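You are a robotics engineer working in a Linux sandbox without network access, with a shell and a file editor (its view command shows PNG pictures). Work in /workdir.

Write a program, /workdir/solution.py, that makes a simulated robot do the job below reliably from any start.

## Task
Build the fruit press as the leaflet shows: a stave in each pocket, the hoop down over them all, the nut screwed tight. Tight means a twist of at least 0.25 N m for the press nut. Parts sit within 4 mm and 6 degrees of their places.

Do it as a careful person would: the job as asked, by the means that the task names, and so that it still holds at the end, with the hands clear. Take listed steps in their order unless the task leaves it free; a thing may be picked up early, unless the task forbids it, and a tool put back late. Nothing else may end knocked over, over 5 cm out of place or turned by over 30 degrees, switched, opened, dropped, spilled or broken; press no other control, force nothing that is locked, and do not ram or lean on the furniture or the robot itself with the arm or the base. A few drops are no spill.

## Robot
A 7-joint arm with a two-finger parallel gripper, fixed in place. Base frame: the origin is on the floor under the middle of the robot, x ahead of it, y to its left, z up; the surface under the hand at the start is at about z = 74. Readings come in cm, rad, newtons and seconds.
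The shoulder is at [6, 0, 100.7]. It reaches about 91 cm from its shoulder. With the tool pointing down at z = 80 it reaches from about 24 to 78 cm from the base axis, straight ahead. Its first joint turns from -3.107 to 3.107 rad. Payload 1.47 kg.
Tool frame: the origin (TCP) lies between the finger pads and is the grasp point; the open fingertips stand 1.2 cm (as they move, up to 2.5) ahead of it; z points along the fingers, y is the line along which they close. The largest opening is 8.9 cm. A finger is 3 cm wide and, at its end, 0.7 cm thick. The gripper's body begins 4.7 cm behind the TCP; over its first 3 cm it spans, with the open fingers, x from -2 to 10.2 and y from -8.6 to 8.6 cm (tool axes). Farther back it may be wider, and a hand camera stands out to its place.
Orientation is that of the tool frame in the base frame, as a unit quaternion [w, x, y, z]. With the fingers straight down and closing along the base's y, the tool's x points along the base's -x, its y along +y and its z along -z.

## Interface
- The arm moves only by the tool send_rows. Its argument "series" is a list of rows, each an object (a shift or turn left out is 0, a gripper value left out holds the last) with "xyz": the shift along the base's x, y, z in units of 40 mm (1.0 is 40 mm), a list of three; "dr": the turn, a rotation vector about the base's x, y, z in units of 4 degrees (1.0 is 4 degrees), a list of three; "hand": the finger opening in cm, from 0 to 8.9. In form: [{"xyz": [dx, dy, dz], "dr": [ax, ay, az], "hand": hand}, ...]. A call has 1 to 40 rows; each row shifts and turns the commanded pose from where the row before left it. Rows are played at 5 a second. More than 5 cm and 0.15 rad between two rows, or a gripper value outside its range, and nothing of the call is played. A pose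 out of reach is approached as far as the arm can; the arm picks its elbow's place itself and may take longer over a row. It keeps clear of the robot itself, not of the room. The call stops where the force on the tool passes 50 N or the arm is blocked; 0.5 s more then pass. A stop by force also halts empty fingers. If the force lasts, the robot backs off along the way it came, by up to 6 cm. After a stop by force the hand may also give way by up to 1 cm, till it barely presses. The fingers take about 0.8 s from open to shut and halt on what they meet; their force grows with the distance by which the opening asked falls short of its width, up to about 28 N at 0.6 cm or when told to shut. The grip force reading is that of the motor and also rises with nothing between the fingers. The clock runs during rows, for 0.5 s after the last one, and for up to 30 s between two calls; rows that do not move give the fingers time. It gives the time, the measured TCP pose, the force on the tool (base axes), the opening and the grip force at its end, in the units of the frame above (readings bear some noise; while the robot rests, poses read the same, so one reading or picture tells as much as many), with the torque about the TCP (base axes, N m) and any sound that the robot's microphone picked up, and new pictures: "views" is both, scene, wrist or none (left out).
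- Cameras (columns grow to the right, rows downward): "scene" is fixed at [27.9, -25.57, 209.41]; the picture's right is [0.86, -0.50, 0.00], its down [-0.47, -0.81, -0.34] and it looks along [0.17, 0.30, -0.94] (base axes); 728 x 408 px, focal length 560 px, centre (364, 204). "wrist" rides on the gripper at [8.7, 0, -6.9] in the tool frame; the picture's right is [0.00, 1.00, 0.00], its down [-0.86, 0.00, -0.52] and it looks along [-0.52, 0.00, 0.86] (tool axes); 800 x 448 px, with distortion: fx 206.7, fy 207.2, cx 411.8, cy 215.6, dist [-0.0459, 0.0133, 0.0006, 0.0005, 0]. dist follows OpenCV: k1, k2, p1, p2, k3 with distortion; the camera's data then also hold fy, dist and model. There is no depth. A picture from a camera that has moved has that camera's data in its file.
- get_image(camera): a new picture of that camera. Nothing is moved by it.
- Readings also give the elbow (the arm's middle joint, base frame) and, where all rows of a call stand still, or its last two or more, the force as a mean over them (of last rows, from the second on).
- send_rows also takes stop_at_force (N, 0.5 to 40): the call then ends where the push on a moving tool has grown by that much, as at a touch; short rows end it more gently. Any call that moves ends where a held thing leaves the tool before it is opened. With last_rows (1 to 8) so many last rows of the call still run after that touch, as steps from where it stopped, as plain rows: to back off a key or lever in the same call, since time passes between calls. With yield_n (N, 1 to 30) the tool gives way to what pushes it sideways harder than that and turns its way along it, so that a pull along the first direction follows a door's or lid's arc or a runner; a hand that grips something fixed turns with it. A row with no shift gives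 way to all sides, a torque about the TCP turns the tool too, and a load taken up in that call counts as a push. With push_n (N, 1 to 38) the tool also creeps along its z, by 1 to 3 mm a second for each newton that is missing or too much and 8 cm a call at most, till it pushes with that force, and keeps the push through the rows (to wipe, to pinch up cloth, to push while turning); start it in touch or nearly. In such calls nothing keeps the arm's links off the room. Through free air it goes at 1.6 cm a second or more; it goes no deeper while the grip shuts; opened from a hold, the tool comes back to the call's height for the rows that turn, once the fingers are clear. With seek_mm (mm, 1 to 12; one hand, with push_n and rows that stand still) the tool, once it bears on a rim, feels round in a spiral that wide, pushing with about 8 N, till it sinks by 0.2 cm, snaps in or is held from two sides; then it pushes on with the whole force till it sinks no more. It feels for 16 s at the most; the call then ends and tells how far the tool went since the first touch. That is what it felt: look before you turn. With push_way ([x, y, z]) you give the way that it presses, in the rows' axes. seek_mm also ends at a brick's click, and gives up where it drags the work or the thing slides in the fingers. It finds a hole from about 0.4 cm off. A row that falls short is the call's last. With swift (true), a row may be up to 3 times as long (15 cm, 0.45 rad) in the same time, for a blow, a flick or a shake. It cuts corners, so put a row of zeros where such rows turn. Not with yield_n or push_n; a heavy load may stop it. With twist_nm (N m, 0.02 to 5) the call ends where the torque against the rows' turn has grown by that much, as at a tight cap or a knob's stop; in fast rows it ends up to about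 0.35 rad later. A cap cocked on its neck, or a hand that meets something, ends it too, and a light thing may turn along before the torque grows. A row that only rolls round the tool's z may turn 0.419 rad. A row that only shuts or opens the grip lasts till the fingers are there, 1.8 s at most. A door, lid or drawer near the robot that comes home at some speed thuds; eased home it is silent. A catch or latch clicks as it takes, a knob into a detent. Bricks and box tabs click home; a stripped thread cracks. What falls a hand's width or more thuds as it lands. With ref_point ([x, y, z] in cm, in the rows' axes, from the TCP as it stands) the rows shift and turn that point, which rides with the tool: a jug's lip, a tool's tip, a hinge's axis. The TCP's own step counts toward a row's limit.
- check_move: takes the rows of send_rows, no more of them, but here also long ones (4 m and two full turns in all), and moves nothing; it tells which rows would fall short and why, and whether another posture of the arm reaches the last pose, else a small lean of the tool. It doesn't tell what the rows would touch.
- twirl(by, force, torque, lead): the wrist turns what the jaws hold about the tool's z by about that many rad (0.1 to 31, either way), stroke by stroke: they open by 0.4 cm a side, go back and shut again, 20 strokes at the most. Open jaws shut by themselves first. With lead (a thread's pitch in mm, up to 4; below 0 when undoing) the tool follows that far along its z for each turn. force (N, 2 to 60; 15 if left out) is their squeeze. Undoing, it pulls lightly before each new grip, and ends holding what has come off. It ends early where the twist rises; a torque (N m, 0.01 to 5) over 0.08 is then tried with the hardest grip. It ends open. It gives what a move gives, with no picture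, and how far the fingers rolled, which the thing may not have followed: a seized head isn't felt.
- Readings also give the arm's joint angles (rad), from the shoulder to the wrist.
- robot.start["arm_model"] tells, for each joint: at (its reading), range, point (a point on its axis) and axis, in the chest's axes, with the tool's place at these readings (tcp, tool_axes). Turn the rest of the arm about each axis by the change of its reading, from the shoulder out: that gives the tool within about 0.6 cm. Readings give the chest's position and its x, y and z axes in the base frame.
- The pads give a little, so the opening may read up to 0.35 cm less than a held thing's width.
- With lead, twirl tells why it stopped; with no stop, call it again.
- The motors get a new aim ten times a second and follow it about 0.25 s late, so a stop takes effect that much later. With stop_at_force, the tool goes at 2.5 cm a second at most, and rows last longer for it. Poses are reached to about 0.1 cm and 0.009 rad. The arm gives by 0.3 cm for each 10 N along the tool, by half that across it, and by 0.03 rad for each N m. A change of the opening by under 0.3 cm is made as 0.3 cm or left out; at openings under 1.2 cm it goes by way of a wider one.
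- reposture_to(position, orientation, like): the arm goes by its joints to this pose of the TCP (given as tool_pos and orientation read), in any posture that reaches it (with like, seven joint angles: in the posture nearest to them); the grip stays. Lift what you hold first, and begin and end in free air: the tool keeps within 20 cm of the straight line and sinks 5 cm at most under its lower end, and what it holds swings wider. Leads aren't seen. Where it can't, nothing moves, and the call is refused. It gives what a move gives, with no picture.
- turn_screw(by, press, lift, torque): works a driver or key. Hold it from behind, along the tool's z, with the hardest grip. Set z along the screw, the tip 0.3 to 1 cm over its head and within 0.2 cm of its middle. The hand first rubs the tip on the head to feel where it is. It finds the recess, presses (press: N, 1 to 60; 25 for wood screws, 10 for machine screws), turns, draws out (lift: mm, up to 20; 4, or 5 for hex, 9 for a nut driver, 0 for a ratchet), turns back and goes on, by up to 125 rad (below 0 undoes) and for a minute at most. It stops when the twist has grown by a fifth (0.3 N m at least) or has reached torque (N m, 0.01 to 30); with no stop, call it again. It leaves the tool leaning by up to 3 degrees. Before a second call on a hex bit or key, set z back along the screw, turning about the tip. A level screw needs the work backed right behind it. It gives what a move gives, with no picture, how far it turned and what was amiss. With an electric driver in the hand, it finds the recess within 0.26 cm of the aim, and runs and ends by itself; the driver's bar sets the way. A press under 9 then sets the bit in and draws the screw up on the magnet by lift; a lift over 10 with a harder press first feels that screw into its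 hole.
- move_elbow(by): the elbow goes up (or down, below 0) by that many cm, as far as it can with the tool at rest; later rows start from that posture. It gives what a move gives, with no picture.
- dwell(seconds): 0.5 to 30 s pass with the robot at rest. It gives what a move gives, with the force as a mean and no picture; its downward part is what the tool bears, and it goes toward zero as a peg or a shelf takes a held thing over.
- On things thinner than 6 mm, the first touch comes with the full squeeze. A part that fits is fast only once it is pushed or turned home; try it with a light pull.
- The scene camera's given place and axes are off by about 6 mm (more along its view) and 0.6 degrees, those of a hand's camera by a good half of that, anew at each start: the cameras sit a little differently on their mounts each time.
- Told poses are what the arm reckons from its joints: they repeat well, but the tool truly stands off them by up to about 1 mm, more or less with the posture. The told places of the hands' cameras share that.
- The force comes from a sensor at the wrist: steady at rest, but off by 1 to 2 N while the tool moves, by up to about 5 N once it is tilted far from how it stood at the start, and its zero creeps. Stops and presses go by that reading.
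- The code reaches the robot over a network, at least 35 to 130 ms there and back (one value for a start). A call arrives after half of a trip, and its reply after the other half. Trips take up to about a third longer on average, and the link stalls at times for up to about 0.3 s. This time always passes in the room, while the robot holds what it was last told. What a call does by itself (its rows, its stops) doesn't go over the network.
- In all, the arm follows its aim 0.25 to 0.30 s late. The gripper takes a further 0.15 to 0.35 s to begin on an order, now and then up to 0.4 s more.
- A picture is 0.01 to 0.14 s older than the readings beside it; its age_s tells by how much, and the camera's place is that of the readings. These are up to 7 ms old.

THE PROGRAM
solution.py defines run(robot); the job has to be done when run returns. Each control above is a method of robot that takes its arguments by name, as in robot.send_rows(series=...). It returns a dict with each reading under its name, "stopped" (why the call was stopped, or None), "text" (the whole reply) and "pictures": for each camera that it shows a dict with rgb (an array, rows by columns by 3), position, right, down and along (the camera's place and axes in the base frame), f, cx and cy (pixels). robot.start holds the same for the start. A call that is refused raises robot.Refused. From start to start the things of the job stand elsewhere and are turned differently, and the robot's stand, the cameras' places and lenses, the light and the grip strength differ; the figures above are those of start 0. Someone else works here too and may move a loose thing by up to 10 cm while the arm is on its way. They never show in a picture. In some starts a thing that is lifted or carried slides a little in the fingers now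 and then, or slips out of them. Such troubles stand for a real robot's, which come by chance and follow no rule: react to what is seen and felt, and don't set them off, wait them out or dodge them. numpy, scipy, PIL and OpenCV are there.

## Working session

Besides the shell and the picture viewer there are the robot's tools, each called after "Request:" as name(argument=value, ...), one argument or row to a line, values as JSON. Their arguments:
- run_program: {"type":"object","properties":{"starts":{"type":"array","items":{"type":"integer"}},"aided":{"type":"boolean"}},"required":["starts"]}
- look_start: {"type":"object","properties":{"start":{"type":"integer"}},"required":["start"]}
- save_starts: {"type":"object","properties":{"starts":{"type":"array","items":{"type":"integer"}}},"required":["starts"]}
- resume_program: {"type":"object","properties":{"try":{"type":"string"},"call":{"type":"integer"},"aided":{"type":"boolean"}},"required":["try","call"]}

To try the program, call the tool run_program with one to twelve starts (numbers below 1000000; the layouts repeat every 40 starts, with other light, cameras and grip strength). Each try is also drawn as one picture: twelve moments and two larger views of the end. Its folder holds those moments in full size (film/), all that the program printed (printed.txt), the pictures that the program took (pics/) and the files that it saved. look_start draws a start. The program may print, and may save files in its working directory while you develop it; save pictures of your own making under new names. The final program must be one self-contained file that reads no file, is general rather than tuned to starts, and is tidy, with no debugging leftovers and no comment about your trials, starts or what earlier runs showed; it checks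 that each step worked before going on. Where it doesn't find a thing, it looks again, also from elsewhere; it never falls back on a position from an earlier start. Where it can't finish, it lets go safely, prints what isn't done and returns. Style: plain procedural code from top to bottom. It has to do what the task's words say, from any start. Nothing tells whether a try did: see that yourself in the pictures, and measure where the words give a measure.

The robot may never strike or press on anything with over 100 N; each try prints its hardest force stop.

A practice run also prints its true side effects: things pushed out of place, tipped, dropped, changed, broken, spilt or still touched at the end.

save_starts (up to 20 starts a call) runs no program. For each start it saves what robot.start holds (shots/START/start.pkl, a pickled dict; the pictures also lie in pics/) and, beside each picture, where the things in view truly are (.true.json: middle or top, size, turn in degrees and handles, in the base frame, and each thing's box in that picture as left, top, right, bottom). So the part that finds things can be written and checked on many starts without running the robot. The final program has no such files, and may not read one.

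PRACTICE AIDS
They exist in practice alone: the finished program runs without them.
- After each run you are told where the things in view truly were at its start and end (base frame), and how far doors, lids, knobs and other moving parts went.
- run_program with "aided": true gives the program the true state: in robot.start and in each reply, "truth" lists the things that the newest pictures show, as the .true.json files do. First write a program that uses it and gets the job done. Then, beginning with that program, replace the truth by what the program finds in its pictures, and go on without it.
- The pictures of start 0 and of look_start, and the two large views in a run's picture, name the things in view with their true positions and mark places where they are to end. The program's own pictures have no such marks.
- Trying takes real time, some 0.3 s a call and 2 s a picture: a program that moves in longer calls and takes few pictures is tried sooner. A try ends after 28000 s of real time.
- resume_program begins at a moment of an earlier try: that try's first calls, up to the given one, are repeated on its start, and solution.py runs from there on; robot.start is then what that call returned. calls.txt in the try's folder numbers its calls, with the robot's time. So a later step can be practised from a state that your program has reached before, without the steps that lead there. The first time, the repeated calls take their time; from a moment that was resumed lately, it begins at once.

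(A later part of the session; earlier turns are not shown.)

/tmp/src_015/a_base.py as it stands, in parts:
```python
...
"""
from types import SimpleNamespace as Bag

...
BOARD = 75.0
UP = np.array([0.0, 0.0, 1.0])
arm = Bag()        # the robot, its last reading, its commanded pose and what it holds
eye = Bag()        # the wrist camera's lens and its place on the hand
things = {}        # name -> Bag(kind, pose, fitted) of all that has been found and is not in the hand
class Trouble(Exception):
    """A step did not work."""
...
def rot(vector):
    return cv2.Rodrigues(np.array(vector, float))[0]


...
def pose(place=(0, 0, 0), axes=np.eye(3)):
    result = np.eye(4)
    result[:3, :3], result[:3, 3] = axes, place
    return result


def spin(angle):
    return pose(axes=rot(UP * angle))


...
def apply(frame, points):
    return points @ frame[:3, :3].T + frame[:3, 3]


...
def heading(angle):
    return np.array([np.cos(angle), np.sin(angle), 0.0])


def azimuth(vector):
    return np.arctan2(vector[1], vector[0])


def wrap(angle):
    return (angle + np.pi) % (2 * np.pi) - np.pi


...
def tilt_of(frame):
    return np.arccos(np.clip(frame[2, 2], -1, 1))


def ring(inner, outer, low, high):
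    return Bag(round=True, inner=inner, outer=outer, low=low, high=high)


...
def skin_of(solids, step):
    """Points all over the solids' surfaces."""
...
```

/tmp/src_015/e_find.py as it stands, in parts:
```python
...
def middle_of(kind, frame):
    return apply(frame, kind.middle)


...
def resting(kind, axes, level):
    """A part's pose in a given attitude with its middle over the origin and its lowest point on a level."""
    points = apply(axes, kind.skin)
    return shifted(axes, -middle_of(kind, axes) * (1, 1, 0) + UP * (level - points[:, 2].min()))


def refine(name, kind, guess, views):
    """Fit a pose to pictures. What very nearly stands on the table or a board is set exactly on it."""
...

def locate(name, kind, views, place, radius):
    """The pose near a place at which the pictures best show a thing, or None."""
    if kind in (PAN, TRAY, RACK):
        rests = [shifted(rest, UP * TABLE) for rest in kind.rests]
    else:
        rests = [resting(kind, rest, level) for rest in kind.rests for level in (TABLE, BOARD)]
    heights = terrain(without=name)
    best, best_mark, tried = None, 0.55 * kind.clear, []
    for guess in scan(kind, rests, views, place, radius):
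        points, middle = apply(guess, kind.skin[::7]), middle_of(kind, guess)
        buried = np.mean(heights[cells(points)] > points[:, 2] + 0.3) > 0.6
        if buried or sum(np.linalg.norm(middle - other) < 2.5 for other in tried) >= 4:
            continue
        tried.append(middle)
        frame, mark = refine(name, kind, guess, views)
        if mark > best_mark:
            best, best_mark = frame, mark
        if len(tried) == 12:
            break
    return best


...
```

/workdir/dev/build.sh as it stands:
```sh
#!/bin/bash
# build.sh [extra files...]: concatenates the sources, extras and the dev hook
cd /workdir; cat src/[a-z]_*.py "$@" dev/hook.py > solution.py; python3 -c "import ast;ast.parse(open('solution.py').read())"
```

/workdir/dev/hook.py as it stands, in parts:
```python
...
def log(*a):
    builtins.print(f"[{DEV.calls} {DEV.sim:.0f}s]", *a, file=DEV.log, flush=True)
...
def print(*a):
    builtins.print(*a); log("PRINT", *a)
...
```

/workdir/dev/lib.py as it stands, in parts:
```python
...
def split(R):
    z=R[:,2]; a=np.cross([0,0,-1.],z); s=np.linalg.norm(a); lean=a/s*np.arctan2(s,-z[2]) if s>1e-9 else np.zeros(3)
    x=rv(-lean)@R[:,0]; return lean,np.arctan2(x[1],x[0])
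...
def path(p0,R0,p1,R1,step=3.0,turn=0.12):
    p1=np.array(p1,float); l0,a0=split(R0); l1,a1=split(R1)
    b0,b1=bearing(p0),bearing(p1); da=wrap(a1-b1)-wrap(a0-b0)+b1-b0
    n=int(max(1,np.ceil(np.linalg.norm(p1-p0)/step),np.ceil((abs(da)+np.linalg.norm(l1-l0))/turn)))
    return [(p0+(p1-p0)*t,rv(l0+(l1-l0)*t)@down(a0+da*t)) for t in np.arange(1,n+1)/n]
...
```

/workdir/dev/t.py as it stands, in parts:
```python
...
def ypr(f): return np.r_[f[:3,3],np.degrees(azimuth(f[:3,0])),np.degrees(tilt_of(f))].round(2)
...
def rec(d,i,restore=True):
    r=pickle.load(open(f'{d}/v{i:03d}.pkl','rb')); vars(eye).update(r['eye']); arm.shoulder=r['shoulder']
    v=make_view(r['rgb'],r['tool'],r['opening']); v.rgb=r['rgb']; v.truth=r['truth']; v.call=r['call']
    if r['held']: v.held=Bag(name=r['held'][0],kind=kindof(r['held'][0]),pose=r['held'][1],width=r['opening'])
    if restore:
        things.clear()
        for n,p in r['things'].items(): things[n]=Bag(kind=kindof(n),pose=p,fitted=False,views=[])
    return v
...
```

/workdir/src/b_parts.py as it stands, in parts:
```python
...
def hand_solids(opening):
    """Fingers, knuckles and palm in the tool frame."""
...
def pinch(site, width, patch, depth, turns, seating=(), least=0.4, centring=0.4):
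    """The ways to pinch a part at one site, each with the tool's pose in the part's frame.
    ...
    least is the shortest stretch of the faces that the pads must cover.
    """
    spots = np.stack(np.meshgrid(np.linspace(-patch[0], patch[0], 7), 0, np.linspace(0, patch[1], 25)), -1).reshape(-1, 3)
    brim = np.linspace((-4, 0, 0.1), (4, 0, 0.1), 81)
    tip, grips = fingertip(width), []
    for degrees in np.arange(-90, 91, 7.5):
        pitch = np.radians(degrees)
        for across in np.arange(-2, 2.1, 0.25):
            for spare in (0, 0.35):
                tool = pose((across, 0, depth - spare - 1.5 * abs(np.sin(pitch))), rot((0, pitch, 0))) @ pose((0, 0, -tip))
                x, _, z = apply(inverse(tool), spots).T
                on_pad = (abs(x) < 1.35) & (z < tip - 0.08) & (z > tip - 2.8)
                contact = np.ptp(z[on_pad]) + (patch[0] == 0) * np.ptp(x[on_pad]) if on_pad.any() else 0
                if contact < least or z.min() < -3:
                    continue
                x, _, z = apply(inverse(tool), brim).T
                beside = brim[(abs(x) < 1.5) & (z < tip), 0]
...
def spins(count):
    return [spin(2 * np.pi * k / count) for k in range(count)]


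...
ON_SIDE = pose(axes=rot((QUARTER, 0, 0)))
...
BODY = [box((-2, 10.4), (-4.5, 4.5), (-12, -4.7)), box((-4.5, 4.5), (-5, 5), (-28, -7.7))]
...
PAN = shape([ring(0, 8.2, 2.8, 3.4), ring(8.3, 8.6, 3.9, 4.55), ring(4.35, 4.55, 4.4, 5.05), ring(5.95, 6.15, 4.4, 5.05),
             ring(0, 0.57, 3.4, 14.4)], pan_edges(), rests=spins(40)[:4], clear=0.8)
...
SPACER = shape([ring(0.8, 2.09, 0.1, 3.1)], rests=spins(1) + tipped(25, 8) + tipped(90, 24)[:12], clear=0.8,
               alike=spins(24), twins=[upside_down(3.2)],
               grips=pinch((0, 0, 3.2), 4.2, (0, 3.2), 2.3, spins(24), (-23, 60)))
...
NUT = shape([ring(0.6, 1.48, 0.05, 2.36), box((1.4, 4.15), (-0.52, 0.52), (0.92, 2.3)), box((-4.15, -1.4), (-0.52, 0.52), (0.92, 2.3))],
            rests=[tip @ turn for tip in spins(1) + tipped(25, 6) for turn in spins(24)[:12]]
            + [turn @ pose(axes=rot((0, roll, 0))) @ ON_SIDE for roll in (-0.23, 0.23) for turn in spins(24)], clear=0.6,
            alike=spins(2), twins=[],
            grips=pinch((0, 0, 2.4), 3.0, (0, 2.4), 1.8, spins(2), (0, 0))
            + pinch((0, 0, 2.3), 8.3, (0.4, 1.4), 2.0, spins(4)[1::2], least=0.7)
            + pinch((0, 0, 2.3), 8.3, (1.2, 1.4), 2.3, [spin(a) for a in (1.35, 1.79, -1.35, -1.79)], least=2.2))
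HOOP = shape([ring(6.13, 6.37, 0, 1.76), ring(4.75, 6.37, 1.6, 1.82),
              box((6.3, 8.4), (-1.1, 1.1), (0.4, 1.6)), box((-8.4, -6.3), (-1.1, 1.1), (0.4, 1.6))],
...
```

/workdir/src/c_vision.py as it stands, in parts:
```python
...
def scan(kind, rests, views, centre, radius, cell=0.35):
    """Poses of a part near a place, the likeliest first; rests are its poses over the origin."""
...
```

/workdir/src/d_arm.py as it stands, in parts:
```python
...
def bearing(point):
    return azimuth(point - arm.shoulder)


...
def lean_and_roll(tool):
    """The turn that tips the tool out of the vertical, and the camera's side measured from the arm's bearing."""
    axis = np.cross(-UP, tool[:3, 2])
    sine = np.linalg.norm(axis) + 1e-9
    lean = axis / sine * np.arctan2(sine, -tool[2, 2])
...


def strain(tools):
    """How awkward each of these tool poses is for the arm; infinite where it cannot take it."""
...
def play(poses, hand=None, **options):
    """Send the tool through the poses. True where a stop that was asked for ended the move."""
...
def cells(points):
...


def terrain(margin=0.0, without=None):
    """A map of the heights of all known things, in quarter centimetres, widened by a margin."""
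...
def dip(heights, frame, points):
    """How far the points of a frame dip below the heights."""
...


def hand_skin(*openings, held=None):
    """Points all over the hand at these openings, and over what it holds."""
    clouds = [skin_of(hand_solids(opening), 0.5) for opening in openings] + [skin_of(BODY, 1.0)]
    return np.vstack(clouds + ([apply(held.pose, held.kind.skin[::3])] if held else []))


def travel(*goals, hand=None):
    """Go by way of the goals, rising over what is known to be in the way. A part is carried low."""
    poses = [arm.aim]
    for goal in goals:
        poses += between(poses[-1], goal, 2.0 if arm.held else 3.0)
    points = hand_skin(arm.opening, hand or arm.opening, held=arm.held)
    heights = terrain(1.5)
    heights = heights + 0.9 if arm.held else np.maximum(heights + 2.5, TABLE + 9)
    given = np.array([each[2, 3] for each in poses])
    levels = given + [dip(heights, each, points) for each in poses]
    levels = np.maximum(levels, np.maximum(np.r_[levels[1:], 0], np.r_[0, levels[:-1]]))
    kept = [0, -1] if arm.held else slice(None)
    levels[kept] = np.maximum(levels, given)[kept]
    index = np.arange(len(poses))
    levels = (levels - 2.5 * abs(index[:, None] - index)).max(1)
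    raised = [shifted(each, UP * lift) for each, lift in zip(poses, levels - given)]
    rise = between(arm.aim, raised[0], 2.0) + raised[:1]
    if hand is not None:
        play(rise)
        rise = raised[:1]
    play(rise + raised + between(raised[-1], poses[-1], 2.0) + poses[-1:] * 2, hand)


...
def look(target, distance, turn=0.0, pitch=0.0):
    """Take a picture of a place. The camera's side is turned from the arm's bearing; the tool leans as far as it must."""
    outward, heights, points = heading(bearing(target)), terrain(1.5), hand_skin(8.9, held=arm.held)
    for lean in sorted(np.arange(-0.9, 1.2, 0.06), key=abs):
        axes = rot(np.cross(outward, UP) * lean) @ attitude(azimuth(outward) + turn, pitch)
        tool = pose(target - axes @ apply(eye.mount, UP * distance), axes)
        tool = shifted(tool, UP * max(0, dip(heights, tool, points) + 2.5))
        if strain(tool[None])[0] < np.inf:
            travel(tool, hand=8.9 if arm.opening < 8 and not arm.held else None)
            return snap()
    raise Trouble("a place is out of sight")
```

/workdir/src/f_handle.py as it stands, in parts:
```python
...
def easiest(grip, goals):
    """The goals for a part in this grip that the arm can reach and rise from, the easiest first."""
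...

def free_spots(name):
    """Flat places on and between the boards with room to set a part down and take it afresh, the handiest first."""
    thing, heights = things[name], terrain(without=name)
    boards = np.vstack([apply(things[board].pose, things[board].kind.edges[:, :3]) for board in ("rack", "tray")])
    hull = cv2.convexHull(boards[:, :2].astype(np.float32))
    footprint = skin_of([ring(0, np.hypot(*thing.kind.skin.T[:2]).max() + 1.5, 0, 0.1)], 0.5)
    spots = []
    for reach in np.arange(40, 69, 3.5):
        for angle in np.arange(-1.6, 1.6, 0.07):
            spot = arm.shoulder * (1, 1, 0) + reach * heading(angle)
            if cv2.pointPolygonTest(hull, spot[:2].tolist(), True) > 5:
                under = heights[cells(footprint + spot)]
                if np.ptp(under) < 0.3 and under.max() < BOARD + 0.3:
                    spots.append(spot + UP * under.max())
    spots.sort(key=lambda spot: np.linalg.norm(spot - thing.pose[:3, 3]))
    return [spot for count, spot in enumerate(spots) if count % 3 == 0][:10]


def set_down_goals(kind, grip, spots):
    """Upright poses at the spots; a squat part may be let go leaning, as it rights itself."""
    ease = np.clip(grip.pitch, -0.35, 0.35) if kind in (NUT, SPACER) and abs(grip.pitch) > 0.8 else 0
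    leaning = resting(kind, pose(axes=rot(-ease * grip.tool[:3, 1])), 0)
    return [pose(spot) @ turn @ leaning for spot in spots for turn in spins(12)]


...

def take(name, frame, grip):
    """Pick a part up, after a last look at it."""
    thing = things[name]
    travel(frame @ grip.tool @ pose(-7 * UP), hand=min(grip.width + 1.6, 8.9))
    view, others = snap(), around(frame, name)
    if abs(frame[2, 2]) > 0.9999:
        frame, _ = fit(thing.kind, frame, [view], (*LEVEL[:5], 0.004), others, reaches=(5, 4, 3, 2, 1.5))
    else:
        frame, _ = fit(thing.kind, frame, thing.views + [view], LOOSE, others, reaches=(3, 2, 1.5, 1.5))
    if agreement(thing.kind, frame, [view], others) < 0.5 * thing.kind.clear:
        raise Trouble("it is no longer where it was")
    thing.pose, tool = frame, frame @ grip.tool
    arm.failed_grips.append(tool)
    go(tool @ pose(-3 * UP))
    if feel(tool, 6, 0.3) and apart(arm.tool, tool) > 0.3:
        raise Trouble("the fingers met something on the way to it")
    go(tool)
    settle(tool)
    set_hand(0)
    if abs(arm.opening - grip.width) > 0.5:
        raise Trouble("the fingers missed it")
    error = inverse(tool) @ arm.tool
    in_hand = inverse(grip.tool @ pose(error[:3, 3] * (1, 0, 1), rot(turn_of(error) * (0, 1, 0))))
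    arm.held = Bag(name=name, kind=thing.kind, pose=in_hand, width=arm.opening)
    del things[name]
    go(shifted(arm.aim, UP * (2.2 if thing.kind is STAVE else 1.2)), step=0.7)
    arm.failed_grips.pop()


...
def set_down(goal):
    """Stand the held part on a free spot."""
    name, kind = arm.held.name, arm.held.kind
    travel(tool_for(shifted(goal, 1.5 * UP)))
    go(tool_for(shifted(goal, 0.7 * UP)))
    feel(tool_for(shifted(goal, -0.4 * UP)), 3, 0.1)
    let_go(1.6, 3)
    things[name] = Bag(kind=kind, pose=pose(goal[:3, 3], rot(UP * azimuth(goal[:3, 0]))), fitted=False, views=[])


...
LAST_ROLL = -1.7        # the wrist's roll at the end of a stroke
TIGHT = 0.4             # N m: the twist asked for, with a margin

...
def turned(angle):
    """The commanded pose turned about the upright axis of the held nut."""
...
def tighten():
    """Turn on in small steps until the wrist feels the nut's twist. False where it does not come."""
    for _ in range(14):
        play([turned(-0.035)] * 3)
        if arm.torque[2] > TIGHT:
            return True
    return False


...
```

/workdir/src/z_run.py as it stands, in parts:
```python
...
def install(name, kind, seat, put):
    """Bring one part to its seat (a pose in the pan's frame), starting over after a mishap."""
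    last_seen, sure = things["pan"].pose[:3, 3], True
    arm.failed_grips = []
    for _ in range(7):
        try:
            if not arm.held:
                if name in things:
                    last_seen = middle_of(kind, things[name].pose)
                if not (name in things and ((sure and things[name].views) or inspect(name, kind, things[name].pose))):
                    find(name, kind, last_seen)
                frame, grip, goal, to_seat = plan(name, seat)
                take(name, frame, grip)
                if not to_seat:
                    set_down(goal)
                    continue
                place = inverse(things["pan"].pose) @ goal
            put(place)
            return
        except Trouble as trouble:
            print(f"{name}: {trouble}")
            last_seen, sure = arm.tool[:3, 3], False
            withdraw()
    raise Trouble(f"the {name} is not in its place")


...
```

```bash
cd /workdir; grep -c heard runs/016_start9/log.txt; python3 - <<'E'
def sub(f,a,b):
    s=open(f).read(); assert s.count(a)==1,(f,a,s.count(a)); open(f,'w').write(s.replace(a,b))
F='src/f_handle.py'
sub(F,"TIGHT = 0.4  ","TIGHT = 0.55 ")
sub(F,'''    for _ in range(14):
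        play([turned(-0.035)] * 3)
''','''    while lean_and_roll(arm.aim)[1] > LAST_ROLL - 0.2:
        play([turned(-0.05)] * 3)
''')
s=open(F).read()
i=s.index("def set_down_goals("); j=s.index("def take(")
s=s[:i]+'''def handy_grips(kind, place, heights):
    """The grips for which arm and hand have room at a part's pose, the best first, each with the frame that it counts from."""
    choices = [(place @ twin, grip) for twin in [np.eye(4)] + kind.twins for grip in kind.grips]
    tools = np.array([frame @ grip.tool for frame, grip in choices])
    costs = (strain(tools) + strain(tools @ pose(-7 * UP))) / 2 + [grip.cost for _, grip in choices]
    costs += sum(1.0 / (1 + np.linalg.norm(tools - failed, axis=(1, 2))) for failed in arm.failed_grips)
    for index in np.argsort(costs)[:np.isfinite(costs).sum()]:
        if has_room(heights, tools[index], choices[index][1].width):
            yield choices[index]


def set_down_goals(kind, grip, attitude_there, spots, heights):
    """Poses at the spots, in one attitude but any turn, at which the hand can let go of a part."""
    rest = resting(kind, attitude_there, 0)
    goals = easiest(grip, [pose(spot) @ turn @ rest for spot in spots for turn in spins(12)]) if spots else []
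    return [goal for goal in goals[:60] if has_room(heights, goal @ grip.tool, grip.width)]


def plan_to_stand(kind, place, spots, heights):
    """A grip and a free spot to stand a part upright. A squat part may be let go leaning, as it rights itself."""
    for frame, grip in handy_grips(kind, place, heights):
        ease = np.clip(grip.pitch, -0.35, 0.35) if kind in (NUT, SPACER) and abs(grip.pitch) > 0.8 else 0
        if grip.tool[2, 2] < 0.1 and abs(grip.tool[2, 1]) < 0.1:
            for goal in set_down_goals(kind, grip, pose(axes=rot(-ease * grip.tool[:3, 1])), spots, heights):
                return frame, grip, goal, False


def plan(name, seat):
    """Choose a grip and where to take the part: to its seat if it can, else upright to a free spot, else to where it can be stood up.

    Returns the part's pose as the grip counts it, the grip, the goal, and whether that is the seat.
    """
    kind, place, heights = things[name].kind, things[name].pose, terrain(0.25, without=name)
    for frame, grip in handy_grips(kind, place, heights):
        if grip.seats:
            for goal in easiest(grip, [things["pan"].pose @ seat @ turn for turn in kind.alike]):
                return frame, grip, goal, True
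    spots = free_spots(name)
    choice = plan_to_stand(kind, place, spots, heights)
    if choice:
        return choice
    for frame, grip in islice(handy_grips(kind, place, heights), 3):
        goals = set_down_goals(kind, grip, pose(axes=frame[:3, :3]), spots, heights)
        for goal in sorted(goals, key=lambda goal: goal[:3, 2] @ heading(bearing(goal[:3, 3])))[:8]:
            if plan_to_stand(kind, goal, spots, heights):
                return frame, grip, goal, False
    raise Trouble("no grip reaches it")


'''+s[j:]
open(F,'w').write(s)
sub(F,'''def free_spots(name):''','''def has_room(heights, tool, width):
    """Whether the hand, from a little open to shut on a part of this width, keeps above the heights."""
    return dip(heights, tool, hand_skin(width, min(width + 1.6, 8.9))) < -0.04


def free_spots(name):''')
sub(F,'''    things[name] = Bag(kind=kind, pose=pose(goal[:3, 3], rot(UP * azimuth(goal[:3, 0]))), fitted=False, views=[])''',
'''    if tilt_of(goal) < 0.4:
        goal = pose(goal[:3, 3], rot(UP * azimuth(goal[:3, 0])))
    things[name] = Bag(kind=kind, pose=goal, fitted=False, views=[])''')
D='src/d_arm.py'
sub(D,'''def hand_skin(*openings, held=None):
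    """Points all over the hand at these openings, and over what it holds."""
    clouds = [skin_of(hand_solids(opening), 0.5) for opening in openings] + [skin_of(BODY, 1.0)]
    return np.vstack(clouds + ([apply(held.pose, held.kind.skin[::3])] if held else []))
''','''@lru_cache(maxsize=20)
def hand_skin(*openings):
    """Points all over the hand at these openings."""
    return np.vstack([skin_of(hand_solids(opening), 0.5) for opening in openings] + [skin_of(BODY, 1.0)])


def laden_skin(*openings):
    """Points all over the hand and over what it holds."""
    return np.vstack([hand_skin(*openings)] + ([apply(arm.held.pose, arm.held.kind.skin[::3])] if arm.held else []))
''')
sub(D,"hand_skin(arm.opening, hand or arm.opening, held=arm.held)","laden_skin(arm.opening, hand or arm.opening)")
sub(D,"hand_skin(8.9, held=arm.held)","laden_skin(8.9)")
sub('src/a_base.py',"from types import","from functools import lru_cache\nfrom itertools import islice\nfrom types import")
sub('src/b_parts.py',"""[spin(a) for a in (1.35, 1.79, -1.35, -1.79)], least=2.2))""","""[spin(a) for a in (1.35, 1.79, -1.35, -1.79)], least=2.2)
            + pinch((0, 0, 1.5), 2.4, (0.9, 2.4), 2.4, [turn @ pose((0, 0, 1.2)) @ ON_SIDE @ swap for turn in spins(2) for swap in spins(2)]))""")
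E
cat > /tmp/a.py <<'E'
exec(open('dev/t.py').read())
import os
d=sys.argv[1]
n=max(int(f[-7:-4]) for f in glob.glob(d+'/v*.pkl'))
rec(d,int(sys.argv[2]) if len(sys.argv)>2 else n); print({k:ypr(t.pose) for k,t in things.items() if k in('nut','pan','tray')}, arm.shoulder)
for k in list(things):
    if k not in ('pan','rack','tray','nut'): del things[k]
arm.failed_grips=[]
p0=things['nut'].pose
if tilt_of(p0)<1: p0=pose(p0[:3,3]*(1,1,0))@resting(NUT,NUT.rests[-1],75)
c=middle_of(NUT,p0)
print(len(free_spots('nut')))
for turn in spins(12):
    things['nut'].pose=pose(c)@turn@pose(-c)@p0; t=time.time(); out=[]
    for step in range(4):
        try: f,g,goal,seat=plan('nut',pose((0,0,13)))
        except Trouble as e: out.append(str(e)); break
        out.append('w%.1f p%d lean %d->%d'%(g.width,np.degrees(g.pitch),np.degrees(np.arccos(-(f@g.tool)[2,2])),np.degrees(np.arccos(-(goal@g.tool)[2,2]))))
        if seat: break
        things['nut'].pose=goal if tilt_of(goal)>0.4 else pose((*goal[:2,3],round(goal[2,3]-0.4)),rot(UP*azimuth(goal[:3,0])))
    print(round(np.degrees(wrap(azimuth((turn@p0)[:3,2])-bearing(c)))),out,round(time.time()-t,1))
E
python3 /tmp/a.py runs/014_start6; python3 /tmp/a.py runs/015_start9 76
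```

```text
0
{'pan': array([57.95, 18.94, 73.99, 30.8 ,  0.06]), 'tray': array([86.41, -1.41, 74.  , 47.1 ,  0.04]), 'nut': array([ 76.7 , -16.97,  75.38, -42.64,  86.78])} [  6.02   0.02 100.71]
2
-118 ['w8.3 p-22 lean 64->22', 'w3.0 p0 lean 0->0'] 0.2
-88 ['w2.4 p22 lean 9->9', 'w8.3 p-22 lean 64->22', 'w3.0 p0 lean 0->0'] 0.9
-58 ['w2.4 p22 lean 9->9', 'w8.3 p-22 lean 64->22', 'w3.0 p0 lean 0->0'] 0.8
-28 ['w2.4 p22 lean 9->9', 'w8.3 p-22 lean 64->22', 'w3.0 p0 lean 0->0'] 0.9
2 ['w2.4 p-7 lean 6->6', 'w8.3 p-22 lean 64->22', 'w3.0 p0 lean 0->0'] 0.9
32 ['w2.4 p0 lean 13->13', 'w8.3 p-22 lean 64->22', 'w3.0 p0 lean 0->0'] 0.9
62 ['w2.4 p-7 lean 6->6', 'w8.3 p-22 lean 64->22', 'w3.0 p0 lean 0->0'] 0.9
92 ['w2.4 p0 lean 13->13', 'w8.3 p-22 lean 64->22', 'w3.0 p0 lean 0->0'] 1.0
122 ['w8.3 p-22 lean 64->22', 'w3.0 p0 lean 0->0'] 0.3
152 ['w8.3 p-22 lean 64->22', 'w3.0 p0 lean 0->0'] 0.3
-178 ['w8.3 p-22 lean 64->22', 'w3.0 p0 lean 0->0'] 0.2
-148 ['w8.3 p-22 lean 64->22', 'w3.0 p0 lean 0->0'] 0.2
{'pan': array([  55.2 ,   29.76,   74.02, -132.7 ,    0.05]), 'tray': array([75.59,  9.86, 74.01, 44.38,  0.04]), 'nut': array([67.61, -2.76, 75.  , 46.15,  0.  ])} [  6.     0.01 100.7 ]
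1
-102 ['w8.3 p-22 lean 68->22', 'w3.0 p0 lean 0->0'] 0.3
-72 ['no grip reaches it'] 4.2
-42 ['no grip reaches it'] 4.2
-12 ['no grip reaches it'] 4.3
18 ['w2.4 p-7 lean 5->5', 'w8.3 p-22 lean 68->22', 'w3.0 p0 lean 0->0'] 1.3
48 ['w2.4 p-7 lean 5->5', 'w8.3 p-22 lean 68->22', 'w3.0 p0 lean 0->0'] 1.3
78 ['w8.3 p-29 lean 60->30', 'w3.0 p0 lean 0->0'] 0.3
108 ['w8.3 p-29 lean 60->30', 'w3.0 p0 lean 0->0'] 0.3
138 ['w8.3 p-29 lean 60->30', 'w3.0 p0 lean 0->0'] 0.3
168 ['w8.3 p-29 lean 60->30', 'w3.0 p0 lean 0->0'] 0.4
-162 ['w8.3 p-29 lean 60->30', 'w3.0 p0 lean 0->0'] 0.4
-132 ['w8.3 p-22 lean 68->22', 'w3.0 p0 lean 0->0'] 0.3
```

```bash
cd /workdir; python3 - <<'E'
import json,glob,numpy as np,cv2
ims=[]
for s in (6,8,9,14,24,33):
    im=cv2.imread(glob.glob(f'shots/{s}/pics/*scene*.png')[0]); cv2.putText(im,str(s),(5,20),0,0.7,(0,255,255),2); ims.append(cv2.resize(im,(520,291),interpolation=cv2.INTER_AREA))
cv2.imwrite('dev/v.png',np.vstack([np.hstack(ims[i:i+2]) for i in (0,2,4)]))
E
```

```text
(no output)
```

View /workdir/dev/v.png

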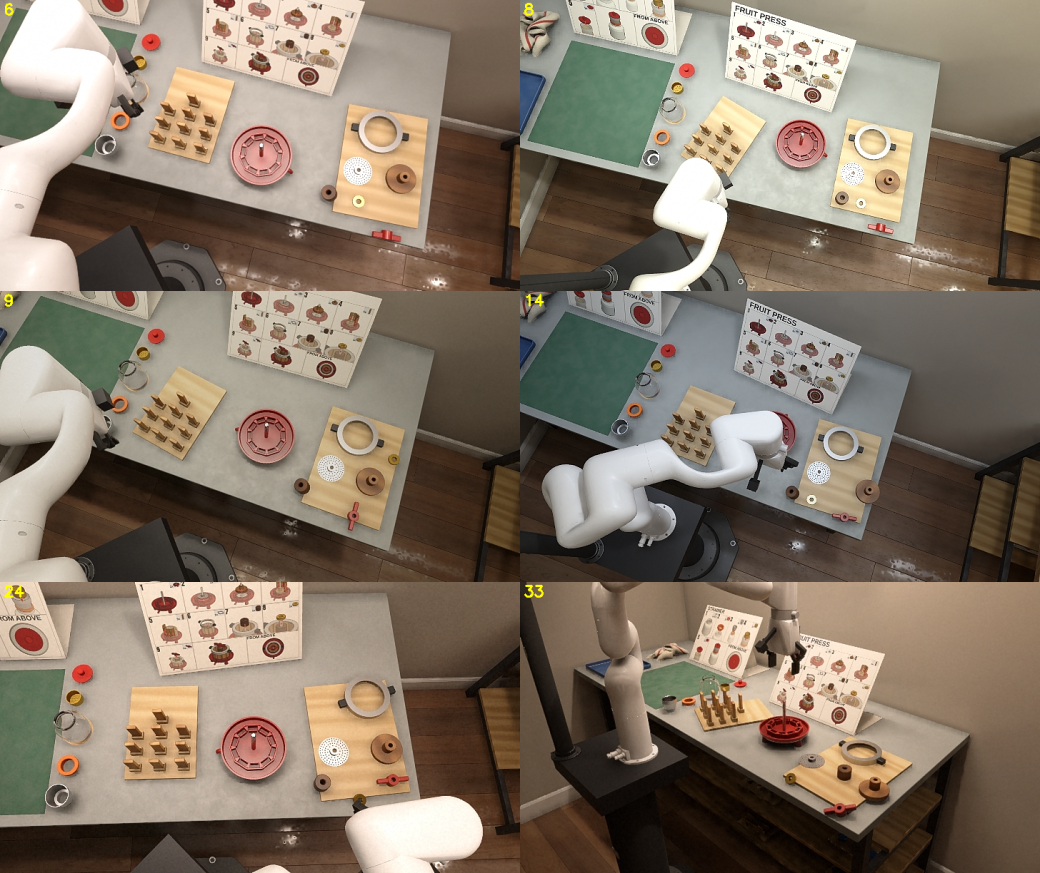

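```bash
cd /workdir; python3 - <<'E'
def sub(f,a,b):
    s=open(f).read(); assert s.count(a)==1,(f,a,s.count(a)); open(f,'w').write(s.replace(a,b))
F='src/f_handle.py'
s=open(F).read()
i=s.index("def free_spots("); j=s.index("def handy_grips(")
s=s[:i]+'''def free_spots(name):
    """Flat places on and between the boards with room to set a part down and take it afresh, the nearest first."""
    thing, heights = things[name], terrain(without=name)
    boards = np.vstack([apply(things[board].pose, things[board].kind.edges[:, :3]) for board in ("rack", "tray")])
    hull = cv2.convexHull(boards[:, :2].astype(np.float32))
    footprint = skin_of([ring(0, max(np.hypot(*thing.kind.skin.T[:2]).max() + 0.7, 3), 0, 0.1)], 0.5)
    places = [arm.shoulder * (1, 1, 0) + reach * heading(angle) for reach in np.arange(36, 71, 1.5) for angle in np.arange(-1.8, 1.8, 0.03)]
    spots = []
    for place in sorted(places, key=lambda place: np.linalg.norm(place - thing.pose[:3, 3])):
        if cv2.pointPolygonTest(hull, place[:2].tolist(), True) > 3 and all(np.hypot(*(place - spot)[:2]) > 4 for spot in spots):
            under = heights[cells(footprint + place)]
            if np.ptp(under) < 0.3 and under.max() < BOARD + 0.3:
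                spots.append(place + UP * under.max())
    return spots[:14]


'''+s[j:]
open(F,'w').write(s)
B='src/b_parts.py'
sub(B,"for spare in (0, 0.35):","for spare in (0, 0.35) if seating else (0, 0.35, 0.7, 1.05):")
E
python3 /tmp/a.py runs/014_start6; python3 /tmp/a.py runs/015_start9 76
```

```text
{'pan': array([57.95, 18.94, 73.99, 30.8 ,  0.06]), 'tray': array([86.41, -1.41, 74.  , 47.1 ,  0.04]), 'nut': array([ 76.7 , -16.97,  75.38, -42.64,  86.78])} [  6.02   0.02 100.71]
12
-118 ['w8.3 p-22 lean 64->22', 'w3.0 p0 lean 0->0'] 0.4
-88 ['w2.4 p22 lean 9->9', 'w8.3 p75 lean 11->54', 'w3.0 p0 lean 0->0'] 2.4
-58 ['w2.4 p22 lean 9->9', 'w8.3 p-22 lean 64->22', 'w3.0 p0 lean 0->0'] 1.1
-28 ['w2.4 p22 lean 9->9', 'w8.3 p-22 lean 64->22', 'w3.0 p0 lean 0->0'] 1.4
2 ['w2.4 p0 lean 13->13', 'w8.3 p-22 lean 64->22', 'w3.0 p0 lean 0->0'] 4.1
32 ['w2.4 p0 lean 13->13', 'w8.3 p-22 lean 64->22', 'w3.0 p0 lean 0->0'] 1.7
62 ['w2.4 p0 lean 13->13', 'w8.3 p-22 lean 64->22', 'w3.0 p0 lean 0->0'] 4.1
92 ['w2.4 p0 lean 13->13', 'w8.3 p-22 lean 64->22', 'w3.0 p0 lean 0->0'] 2.0
122 ['w8.3 p-22 lean 64->22', 'w3.0 p0 lean 0->0'] 0.5
152 ['w8.3 p-22 lean 64->22', 'w3.0 p0 lean 0->0'] 0.5
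-178 ['w8.3 p-22 lean 64->22', 'w3.0 p0 lean 0->0'] 0.3
-148 ['w8.3 p-22 lean 64->22', 'w3.0 p0 lean 0->0'] 0.4
{'pan': array([  55.2 ,   29.76,   74.02, -132.7 ,    0.05]), 'tray': array([75.59,  9.86, 74.01, 44.38,  0.04]), 'nut': array([67.61, -2.76, 75.  , 46.15,  0.  ])} [  6.     0.01 100.7 ]
10
-102 ['w8.3 p-22 lean 68->22', 'w3.0 p0 lean 0->0'] 0.5
-72 ['w2.4 p14 lean 1->1', 'w8.3 p-22 lean 68->22', 'w3.0 p0 lean 0->0'] 1.4
-42 ['w2.4 p14 lean 1->1', 'w8.3 p-22 lean 68->22', 'w3.0 p0 lean 0->0'] 1.6
-12 ['w2.4 p14 lean 1->1', 'w8.3 p-22 lean 68->22', 'w3.0 p0 lean 0->0'] 1.7
18 ['w2.4 p-7 lean 5->5', 'w8.3 p-22 lean 68->22', 'w3.0 p0 lean 0->0'] 2.5
48 ['w2.4 p-7 lean 5->5', 'w8.3 p-22 lean 68->22', 'w3.0 p0 lean 0->0'] 2.4
78 ['w8.3 p-29 lean 60->30', 'w3.0 p0 lean 0->0'] 0.6
108 ['w8.3 p-29 lean 60->30', 'w3.0 p0 lean 0->0'] 0.5
138 ['w8.3 p-29 lean 60->30', 'w3.0 p0 lean 0->0'] 0.6
168 ['w8.3 p-29 lean 60->30', 'w3.0 p0 lean 0->0'] 0.6
-162 ['w8.3 p-29 lean 60->30', 'w3.0 p0 lean 0->0'] 0.6
-132 ['w8.3 p-22 lean 68->22', 'w3.0 p0 lean 0->0'] 0.7
```

```bash
cd /workdir; python3 - <<'E'
def sub(f,a,b):
    s=open(f).read(); assert s.count(a)==1,(f,a,s.count(a)); open(f,'w').write(s.replace(a,b))
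E='src/e_find.py'
sub(E,'''    heights = terrain(without=name)
    best, best_mark, tried = None, 0.55 * kind.clear, []
    for guess in scan(kind, rests, views, place, radius):
        points, middle = apply(guess, kind.skin[::7]), middle_of(kind, guess)
        buried = np.mean(heights[cells(points)] > points[:, 2] + 0.3) > 0.6
        if buried or sum(np.linalg.norm(middle - other) < 2.5 for other in tried) >= 4:
            continue
        tried.append(middle)
        frame, mark = refine(name, kind, guess, views)
        if mark > best_mark:
''','''    heights = terrain(0.25, without=name)
    best, best_mark, tried = None, 0.55 * kind.clear, []
    for guess in scan(kind, rests, views, place, radius):
        middle = middle_of(kind, guess)
        if buried(kind, guess, heights) or sum(np.linalg.norm(middle - other) < 2.5 for other in tried) >= 4:
            continue
        tried.append(middle)
        frame, mark = refine(name, kind, guess, views)
        if mark > best_mark and not buried(kind, frame, heights):
''')
sub(E,'''def locate(''','''def buried(kind, frame, heights):
    """Whether a thing at this pose would lie mostly inside other things."""
    points = apply(frame, kind.skin[::7])
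    return np.mean(heights[cells(points)] > points[:, 2] + 0.3) > 0.6


def locate(''')
Z='src/z_run.py'
sub(Z,"range(7)","range(9)")
E
cat > dev/rep.py <<'E'
# rep.py rundirs: short report of each try
import sys,re,os
for d in sys.argv[1:]:
    L=open(d+'/log.txt').read().split('\n'); P=open(d+'/printed.txt').read().strip().split('\n')
    seq=''
    for l in L:
        if "{'stop_at_force': 4}" in l: seq+='x' if 'stopped' in l else 'i'
        elif "{'stop_at_force': 5}" in l: seq+='S' if 'stopped' in l else 'L'
        elif "{'stop_at_force': 10}" in l: seq+='!'
        elif "push_n" in l: seq+='T' if 'stopped' in l else 't'
        elif 'PRINT' in l: seq+='[P%s]'%l[1:].split()[0]
        elif 'heard' in l: seq+='<%s>'%l.split('heard')[1].strip(': ')[:8]
        elif re.search(r'fit PAN 1',l) and seq[-1:] not in ('i',' '): seq+=' '
    print('==',os.path.basename(d),seq); print('   '+' | '.join(P)[:600])
E
dev/build.sh
```

```text
(no output)
```

Request:
run_program(
  starts=[6,8,4,3,21,30],
  aided=true,
)

```text
start 6: the program ran to its end; ended at 530 s after 247 calls; force stops 0; side effects: none; picture: runs/017_start6/film.png
truly, at the start (base frame, cm): press pan middle [58.4, 18.3, 81.3], turned 31.0 degrees; stave middle [35.3, 38.8, 78.8], turned 44.0 degrees; stave middle [38.5, 41.9, 78.8], turned 44.0 degrees; stave middle [41.8, 45.0, 78.8], turned 44.0 degrees; stave middle [39.7, 34.2, 78.8], turned 44.0 degrees; stave middle [42.9, 37.3, 78.8], turned 44.0 degrees; stave middle [46.2, 40.4, 78.8], turned 44.0 degrees; stave middle [44.1, 29.6, 78.8], turned 44.0 degrees; stave middle [47.3, 32.7, 78.8], turned 44.0 degrees; stave middle [50.6, 35.8, 78.8], turned 44.0 degrees; stave middle [49.5, 43.5, 78.8], turned 44.0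 degrees; basket hoop middle [91.6, 7.1, 75.9], turned -43.0 degrees; strainer disc middle [79.7, 1.0, 75.7], turned -43.0 degrees; pressing plate middle [88.6, -7.3, 77.1], turned -43.0 degrees; spacer block middle [68.8, -0.1, 76.1], turned -117.0 degrees; thrust washer middle [74.6, -6.3, 75.4], turned 41.0 degrees
truly, at the end (base frame, cm): press pan middle [67.6, 21.7, 81.3], turned 32.0 degrees; stave middle [41.8, 45.0, 78.8], turned 44.0 degrees; stave middle [39.7, 34.2, 78.8], turned 44.0 degrees; stave middle [42.9, 37.3, 78.8], turned 44.0 degrees; stave middle [44.1, 29.6, 78.8], turned 44.0 degrees; stave middle [47.3, 32.7, 78.8], turned 44.0 degrees; stave middle [66.5, 36.3, 77.8], turned 30.0 degrees; stave middle [49.5, 43.5, 78.8], turned 44.0 degrees; basket hoop middle [91.6, 7.1, 75.9], turned -43.0 degrees; strainer disc middle [67.1, 22.4, 78.1], turned -30.0 degrees; pressing plate middle [67.2, 22.4, 80.9], turned -26.0 degrees; spacer block middle [68.8, -0.1, 76.1], turned -117.0 degrees; thrust washer middle [74.6, -6.3, 75.4], turned 41.0 degrees; press nut middle [76.0, -17.9, 75.5], turned -41.0 degrees; press leaflet middle [79.3, 46.3, 87.3], turned -48.0 degrees; stave board middle [47.3, 41.4, 75.3], turned -46.0 degrees
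Not done: the stave 2 is not in its place
sim 530.1 calls 247 pics 55 real 571

start 8: the program ran to its end; ended at 590 s after 267 calls; force stops 0; side effects: none; picture: runs/017_start8/film.png
truly, at the start (base frame, cm): press pan middle [68.9, 21.5, 81.3], turned 36.0 degrees; stave middle [34.2, 39.9, 78.8], turned 27.0 degrees; stave middle [38.3, 41.9, 78.8], turned 27.0 degrees; stave middle [42.3, 43.9, 78.8], turned 27.0 degrees; stave middle [37.1, 34.2, 78.8], turned 27.0 degrees; stave middle [41.1, 36.2, 78.8], turned 27.0 degrees; stave middle [45.2, 38.2, 78.8], turned 27.0 degrees; stave middle [40.0, 28.4, 78.8], turned 27.0 degrees; stave middle [44.0, 30.5, 78.8], turned 27.0 degrees; stave middle [48.0, 32.5, 78.8], turned 27.0 degrees; stave middle [49.2, 40.2, 78.8], turned 27.0 degrees; basket hoop middle [90.7, 9.7, 75.9], turned -45.0 degrees; strainer disc middle [78.6, 4.0, 75.7], turned -45.0 degrees; pressing plate middle [87.2, -4.6, 77.1], turned -45.0 degrees; spacer block middle [70.2, -1.2, 76.6], turned -45.0 degrees; thrust washer middle [75.1, -6.0, 75.4], turned -45.0 degrees
truly, at the end (base frame, cm): press pan middle [76.1, 22.9, 81.3], turned 34.0 degrees; stave middle [34.2, 39.9, 78.8], turned 27.0 degrees; stave middle [38.3, 41.9, 78.8], turned 27.0 degrees; stave middle [42.3, 43.9, 78.8], turned 27.0 degrees; stave middle [45.2, 38.2, 78.8], turned 27.0 degrees; stave middle [48.0, 32.5, 78.8], turned 27.0 degrees; stave middle [49.2, 40.2, 78.8], turned 27.0 degrees; basket hoop middle [90.7, 9.7, 75.9], turned -45.0 degrees; strainer disc middle [75.7, 23.6, 78.1], turned -86.0 degrees; pressing plate middle [87.2, -4.6, 77.1], turned -45.0 degrees; spacer block middle [70.2, -1.2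, 76.6], turned -45.0 degrees; thrust washer middle [75.1, -6.0, 75.4], turned -45.0 degrees; press nut middle [76.1, -16.2, 75.5], turned -46.0 degrees; press leaflet middle [79.3, 49.5, 87.3], turned -51.0 degrees; press parts board middle [85.8, 1.9, 74.5], turned -45.0 degrees; stave board middle [46.5, 38.9, 75.3], turned -63.0 degrees
strainer: it has not slid down
strainer: it has not slid down
strainer: it has not slid down
strainer: it has not slid down
strainer: it has not slid down
strainer: it has not slid down
strainer: it has not slid down
strainer: it has not slid down
strainer: it has not slid down
Not done: the strainer is not in its place
sim 590.1 calls 267 pics 72 real 656

start 4: the program ran to its end; ended at 295 s after 117 calls; force stops 0; side effects: none; picture: runs/017_start4/film.png
truly, at the start (base frame, cm): press pan middle [48.6, 24.1, 81.3], turned 154.0 degrees; stave middle [17.2, 39.0, 78.8], turned 48.0 degrees; stave middle [20.1, 42.4, 78.8], turned 48.0 degrees; stave middle [23.1, 45.8, 78.8], turned 48.0 degrees; stave middle [22.0, 34.8, 78.8], turned 48.0 degrees; stave middle [24.9, 38.2, 78.8], turned 48.0 degrees; stave middle [27.9, 41.5, 78.8], turned 48.0 degrees; stave middle [26.7, 30.5, 78.8], turned 48.0 degrees; stave middle [29.7, 33.9, 78.8], turned 48.0 degrees; stave middle [32.7, 37.3, 78.8], turned 48.0 degrees; stave middle [30.9, 44.9, 78.8], turned 48.0 degrees; basket hoop middle [80.7, 6.8, 75.9], turned -20.0 degrees; strainer disc middle [59.1, 7.1, 75.7], turned 123.0 degrees; pressing plate middle [67.8, -2.6, 77.1], turned -50.0 degrees; spacer block middle [51.1, 2.2, 76.6], turned -50.0 degrees; thrust washer middle [56.0, -1.7, 75.4], turned -30.0 degrees
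truly, at the end (base frame, cm): press pan middle [48.6, 24.1, 81.3], turned 154.0 degrees; stave middle [17.2, 39.0, 78.8], turned 48.0 degrees; stave middle [20.1, 42.4, 78.8], turned 48.0 degrees; stave middle [23.1, 45.8, 78.8], turned 48.0 degrees; basket hoop middle [80.7, 6.8, 75.9], turned -20.0 degrees; strainer disc middle [48.3, 23.4, 78.1], turned -152.0 degrees; pressing plate middle [67.8, -2.6, 77.1], turned -50.0 degrees; spacer block middle [51.1, 2.2, 76.6], turned -50.0 degrees; thrust washer middle [56.0, -1.7, 75.4], turned -30.0 degrees; press nut middle [58.4, -10.4, 76.2], turned -30.0 degrees; stave board middle [28.9, 42.6, 75.3], turned -42.0 degrees; press parts board middle [66.9, 4.0, 74.5], turned -50.0 degrees; press leaflet middle [68.6, 49.7, 87.3], turned -54.0 degrees
strainer: it has not slid down
strainer: it has not slid down
strainer: the arm fell short
strainer: the arm fell short
strainer: the arm fell short
strainer: the arm fell short
strainer: the arm fell short
strainer: the arm fell short
strainer: the arm fell short
Not done: the strainer is not in its place
sim 295.2 calls 117 pics 32 real 408

start 3: the program ran to its end; ended at 248 s after 94 calls; force stops 0; side effects: none; picture: runs/017_start3/film.png
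truly, at the start (base frame, cm): press pan middle [40.9, -21.1, 81.3], turned 50.0 degrees; stave middle [38.5, 14.1, 78.8], turned 1.0 degrees; stave middle [43.0, 14.1, 78.8], turned 1.0 degrees; stave middle [47.5, 14.2, 78.8], turned 1.0 degrees; stave middle [38.6, 7.7, 78.8], turned 1.0 degrees; stave middle [43.1, 7.7, 78.8], turned 1.0 degrees; stave middle [47.6, 7.8, 78.8], turned 1.0 degrees; stave middle [38.7, 1.3, 78.8], turned 1.0 degrees; stave middle [43.2, 1.3, 78.8], turned 1.0 degrees; stave middle [47.7, 1.4, 78.8], turned 1.0 degrees; stave middle [52.1, 7.9, 78.8], turned 1.0 degrees; basket hoop middle [54.8, -49.5, 75.9], turned -90.0 degrees; strainer disc middle [42.2, -44.9, 75.7], turned -90.0 degrees; pressing plate middle [41.3, -59.4, 77.1], turned -105.0 degrees; spacer block middle [27.5, -40.9, 76.1], turned 69.0 degrees; thrust washer middle [34.3, -47.7, 75.4], turned 75.0 degrees
truly, at the end (base frame, cm): press pan middle [40.9, -21.1, 81.3], turned 50.0 degrees; stave middle [43.0, 14.1, 78.8], turned 1.0 degrees; stave middle [47.5, 14.2, 78.8], turned 1.0 degrees; stave middle [52.1, 7.9, 78.8], turned 1.0 degrees; basket hoop middle [54.8, -49.5, 75.9], turned -90.0 degrees; strainer disc middle [40.3, -20.5, 78.1], turned -70.0 degrees; pressing plate middle [41.3, -59.4, 77.1], turned -105.0 degrees; spacer block middle [27.5, -40.9, 76.1], turned 69.0 degrees; thrust washer middle [34.3, -47.7, 75.4], turned 75.0 degrees; press nut middle [27.7, -58.7, 75.6], turned -107.0 degrees; press parts board middle [45.8, -51.5, 74.5], turned -90.0 degrees
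plate: the arm fell short
plate: the arm fell short
plate: the arm fell short
plate: the arm fell short
plate: the arm fell short
plate: the arm fell short
plate: the arm fell short
plate: the arm fell short
plate: the arm fell short
Not done: the plate is not in its place
sim 247.6 calls 94 pics 26 real 356

start 21: the program ran to its end; ended at 958 s after 468 calls; force stops 0; side effects: none; picture: runs/017_start21/film.png
truly, at the start (base frame, cm): press pan middle [40.5, -18.8, 81.3], turned 146.0 degrees; stave middle [34.3, 15.4, 78.8], turned -6.0 degrees; stave middle [38.7, 14.9, 78.8], turned -6.0 degrees; stave middle [43.2, 14.5, 78.8], turned -6.0 degrees; stave middle [33.6, 9.0, 78.8], turned -6.0 degrees; stave middle [38.1, 8.6, 78.8], turned -6.0 degrees; stave middle [42.6, 8.1, 78.8], turned -6.0 degrees; stave middle [33.0, 2.7, 78.8], turned -6.0 degrees; stave middle [37.4, 2.2, 78.8], turned -6.0 degrees; stave middle [41.9, 1.8, 78.8], turned -6.0 degrees; stave middle [47.0, 7.7, 78.8], turned -6.0 degrees; basket hoop middle [55.2, -45.3, 75.9], turned -90.0 degrees; strainer disc middle [42.5, -40.8, 75.7], turned -90.0 degrees; pressing plate middle [40.8, -56.6, 77.1], turned 29.0 degrees; spacer block middle [34.3, -40.2, 76.6], turned 33.0 degrees; thrust washer middle [29.0, -46.9, 75.1], turned 69.0 degrees
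truly, at the end (base frame, cm): press pan middle [40.5, -18.8, 81.3], turned 146.0 degrees; basket hoop middle [40.1, -19.5, 84.3], turned -33.0 degrees; pressing plate middle [40.1, -19.4, 80.9], turned 55.0 degrees; press nut middle [30.2, -54.9, 76.2], turned 119.0 degrees; press parts board middle [46.2, -47.4, 74.5], turned -90.0 degrees
stave 2: it does not go in
washer: the arm fell short
nut: the arm fell short
nut: the arm fell short
nut: the arm fell short
nut: the arm fell short
nut: the arm fell short
nut: the arm fell short
nut: the arm fell short
nut: the arm fell short
nut: the arm fell short
Not done: the nut is not in its place
sim 958.0 calls 468 pics 73 real 975

start 30: the program ran to its end; ended at 100 s after 23 calls; force stops 0; side effects: none; picture: runs/017_start30/film.png
truly, at the start (base frame, cm): press pan middle [40.0, -31.7, 81.3], turned -33.0 degrees; stave middle [35.7, 4.7, 78.8], turned -6.0 degrees; stave middle [40.2, 4.2, 78.8], turned -6.0 degrees; stave middle [44.7, 3.8, 78.8], turned -6.0 degrees; stave middle [35.1, -1.7, 78.8], turned -6.0 degrees; stave middle [39.6, -2.1, 78.8], turned -6.0 degrees; stave middle [44.1, -2.6, 78.8], turned -6.0 degrees; stave middle [34.5, -8.1, 78.8], turned -6.0 degrees; stave middle [39.0, -8.5, 78.8], turned -6.0 degrees; stave middle [43.4, -8.9, 78.8], turned -6.0 degrees; stave middle [48.5, -3.0, 78.8], turned -6.0 degrees; basket hoop middle [54.9, -59.7, 75.9], turned -85.0 degrees; strainer disc middle [41.9, -56.2, 75.7], turned -85.0 degrees; pressing plate middle [43.0, -68.4, 77.1], turned -85.0 degrees; spacer block middle [32.2, -54.8, 76.6], turned -85.0 degrees; thrust washer middle [33.3, -62.6, 75.4], turned 59.0 degrees
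truly, at the end (base frame, cm): press pan middle [40.0, -31.7, 81.3], turned -33.0 degrees; stave middle [35.7, 4.7, 78.8], turned -6.0 degrees; stave middle [40.2, 4.2, 78.8], turned -6.0 degrees; stave middle [44.7, 3.8, 78.8], turned -6.0 degrees; stave middle [35.1, -1.7, 78.8], turned -6.0 degrees; stave middle [39.6, -2.1, 78.8], turned -6.0 degrees; stave middle [44.1, -2.6, 78.8], turned -6.0 degrees; stave middle [34.5, -8.1, 78.8], turned -6.0 degrees; stave middle [39.0, -8.5, 78.8], turned -6.0 degrees; stave middle [43.4, -8.9, 78.8], turned -6.0 degrees; basket hoop middle [54.9, -59.7, 75.9], turned -85.0 degrees; strainer disc middle [41.9, -56.2, 75.7], turned -85.0 degrees; pressing plate middle [43.0, -68.4, 77.1], turned -85.0 degrees; spacer block middle [32.2, -54.8, 76.6], turned -85.0 degrees; thrust washer middle [33.3, -62.6, 75.4], turned 59.0 degrees; press nut middle [33.6, -70.8, 76.2], turned -85.0 degrees
Not done: the arm fell short
sim 99.5 calls 23 pics 10 real 197
```

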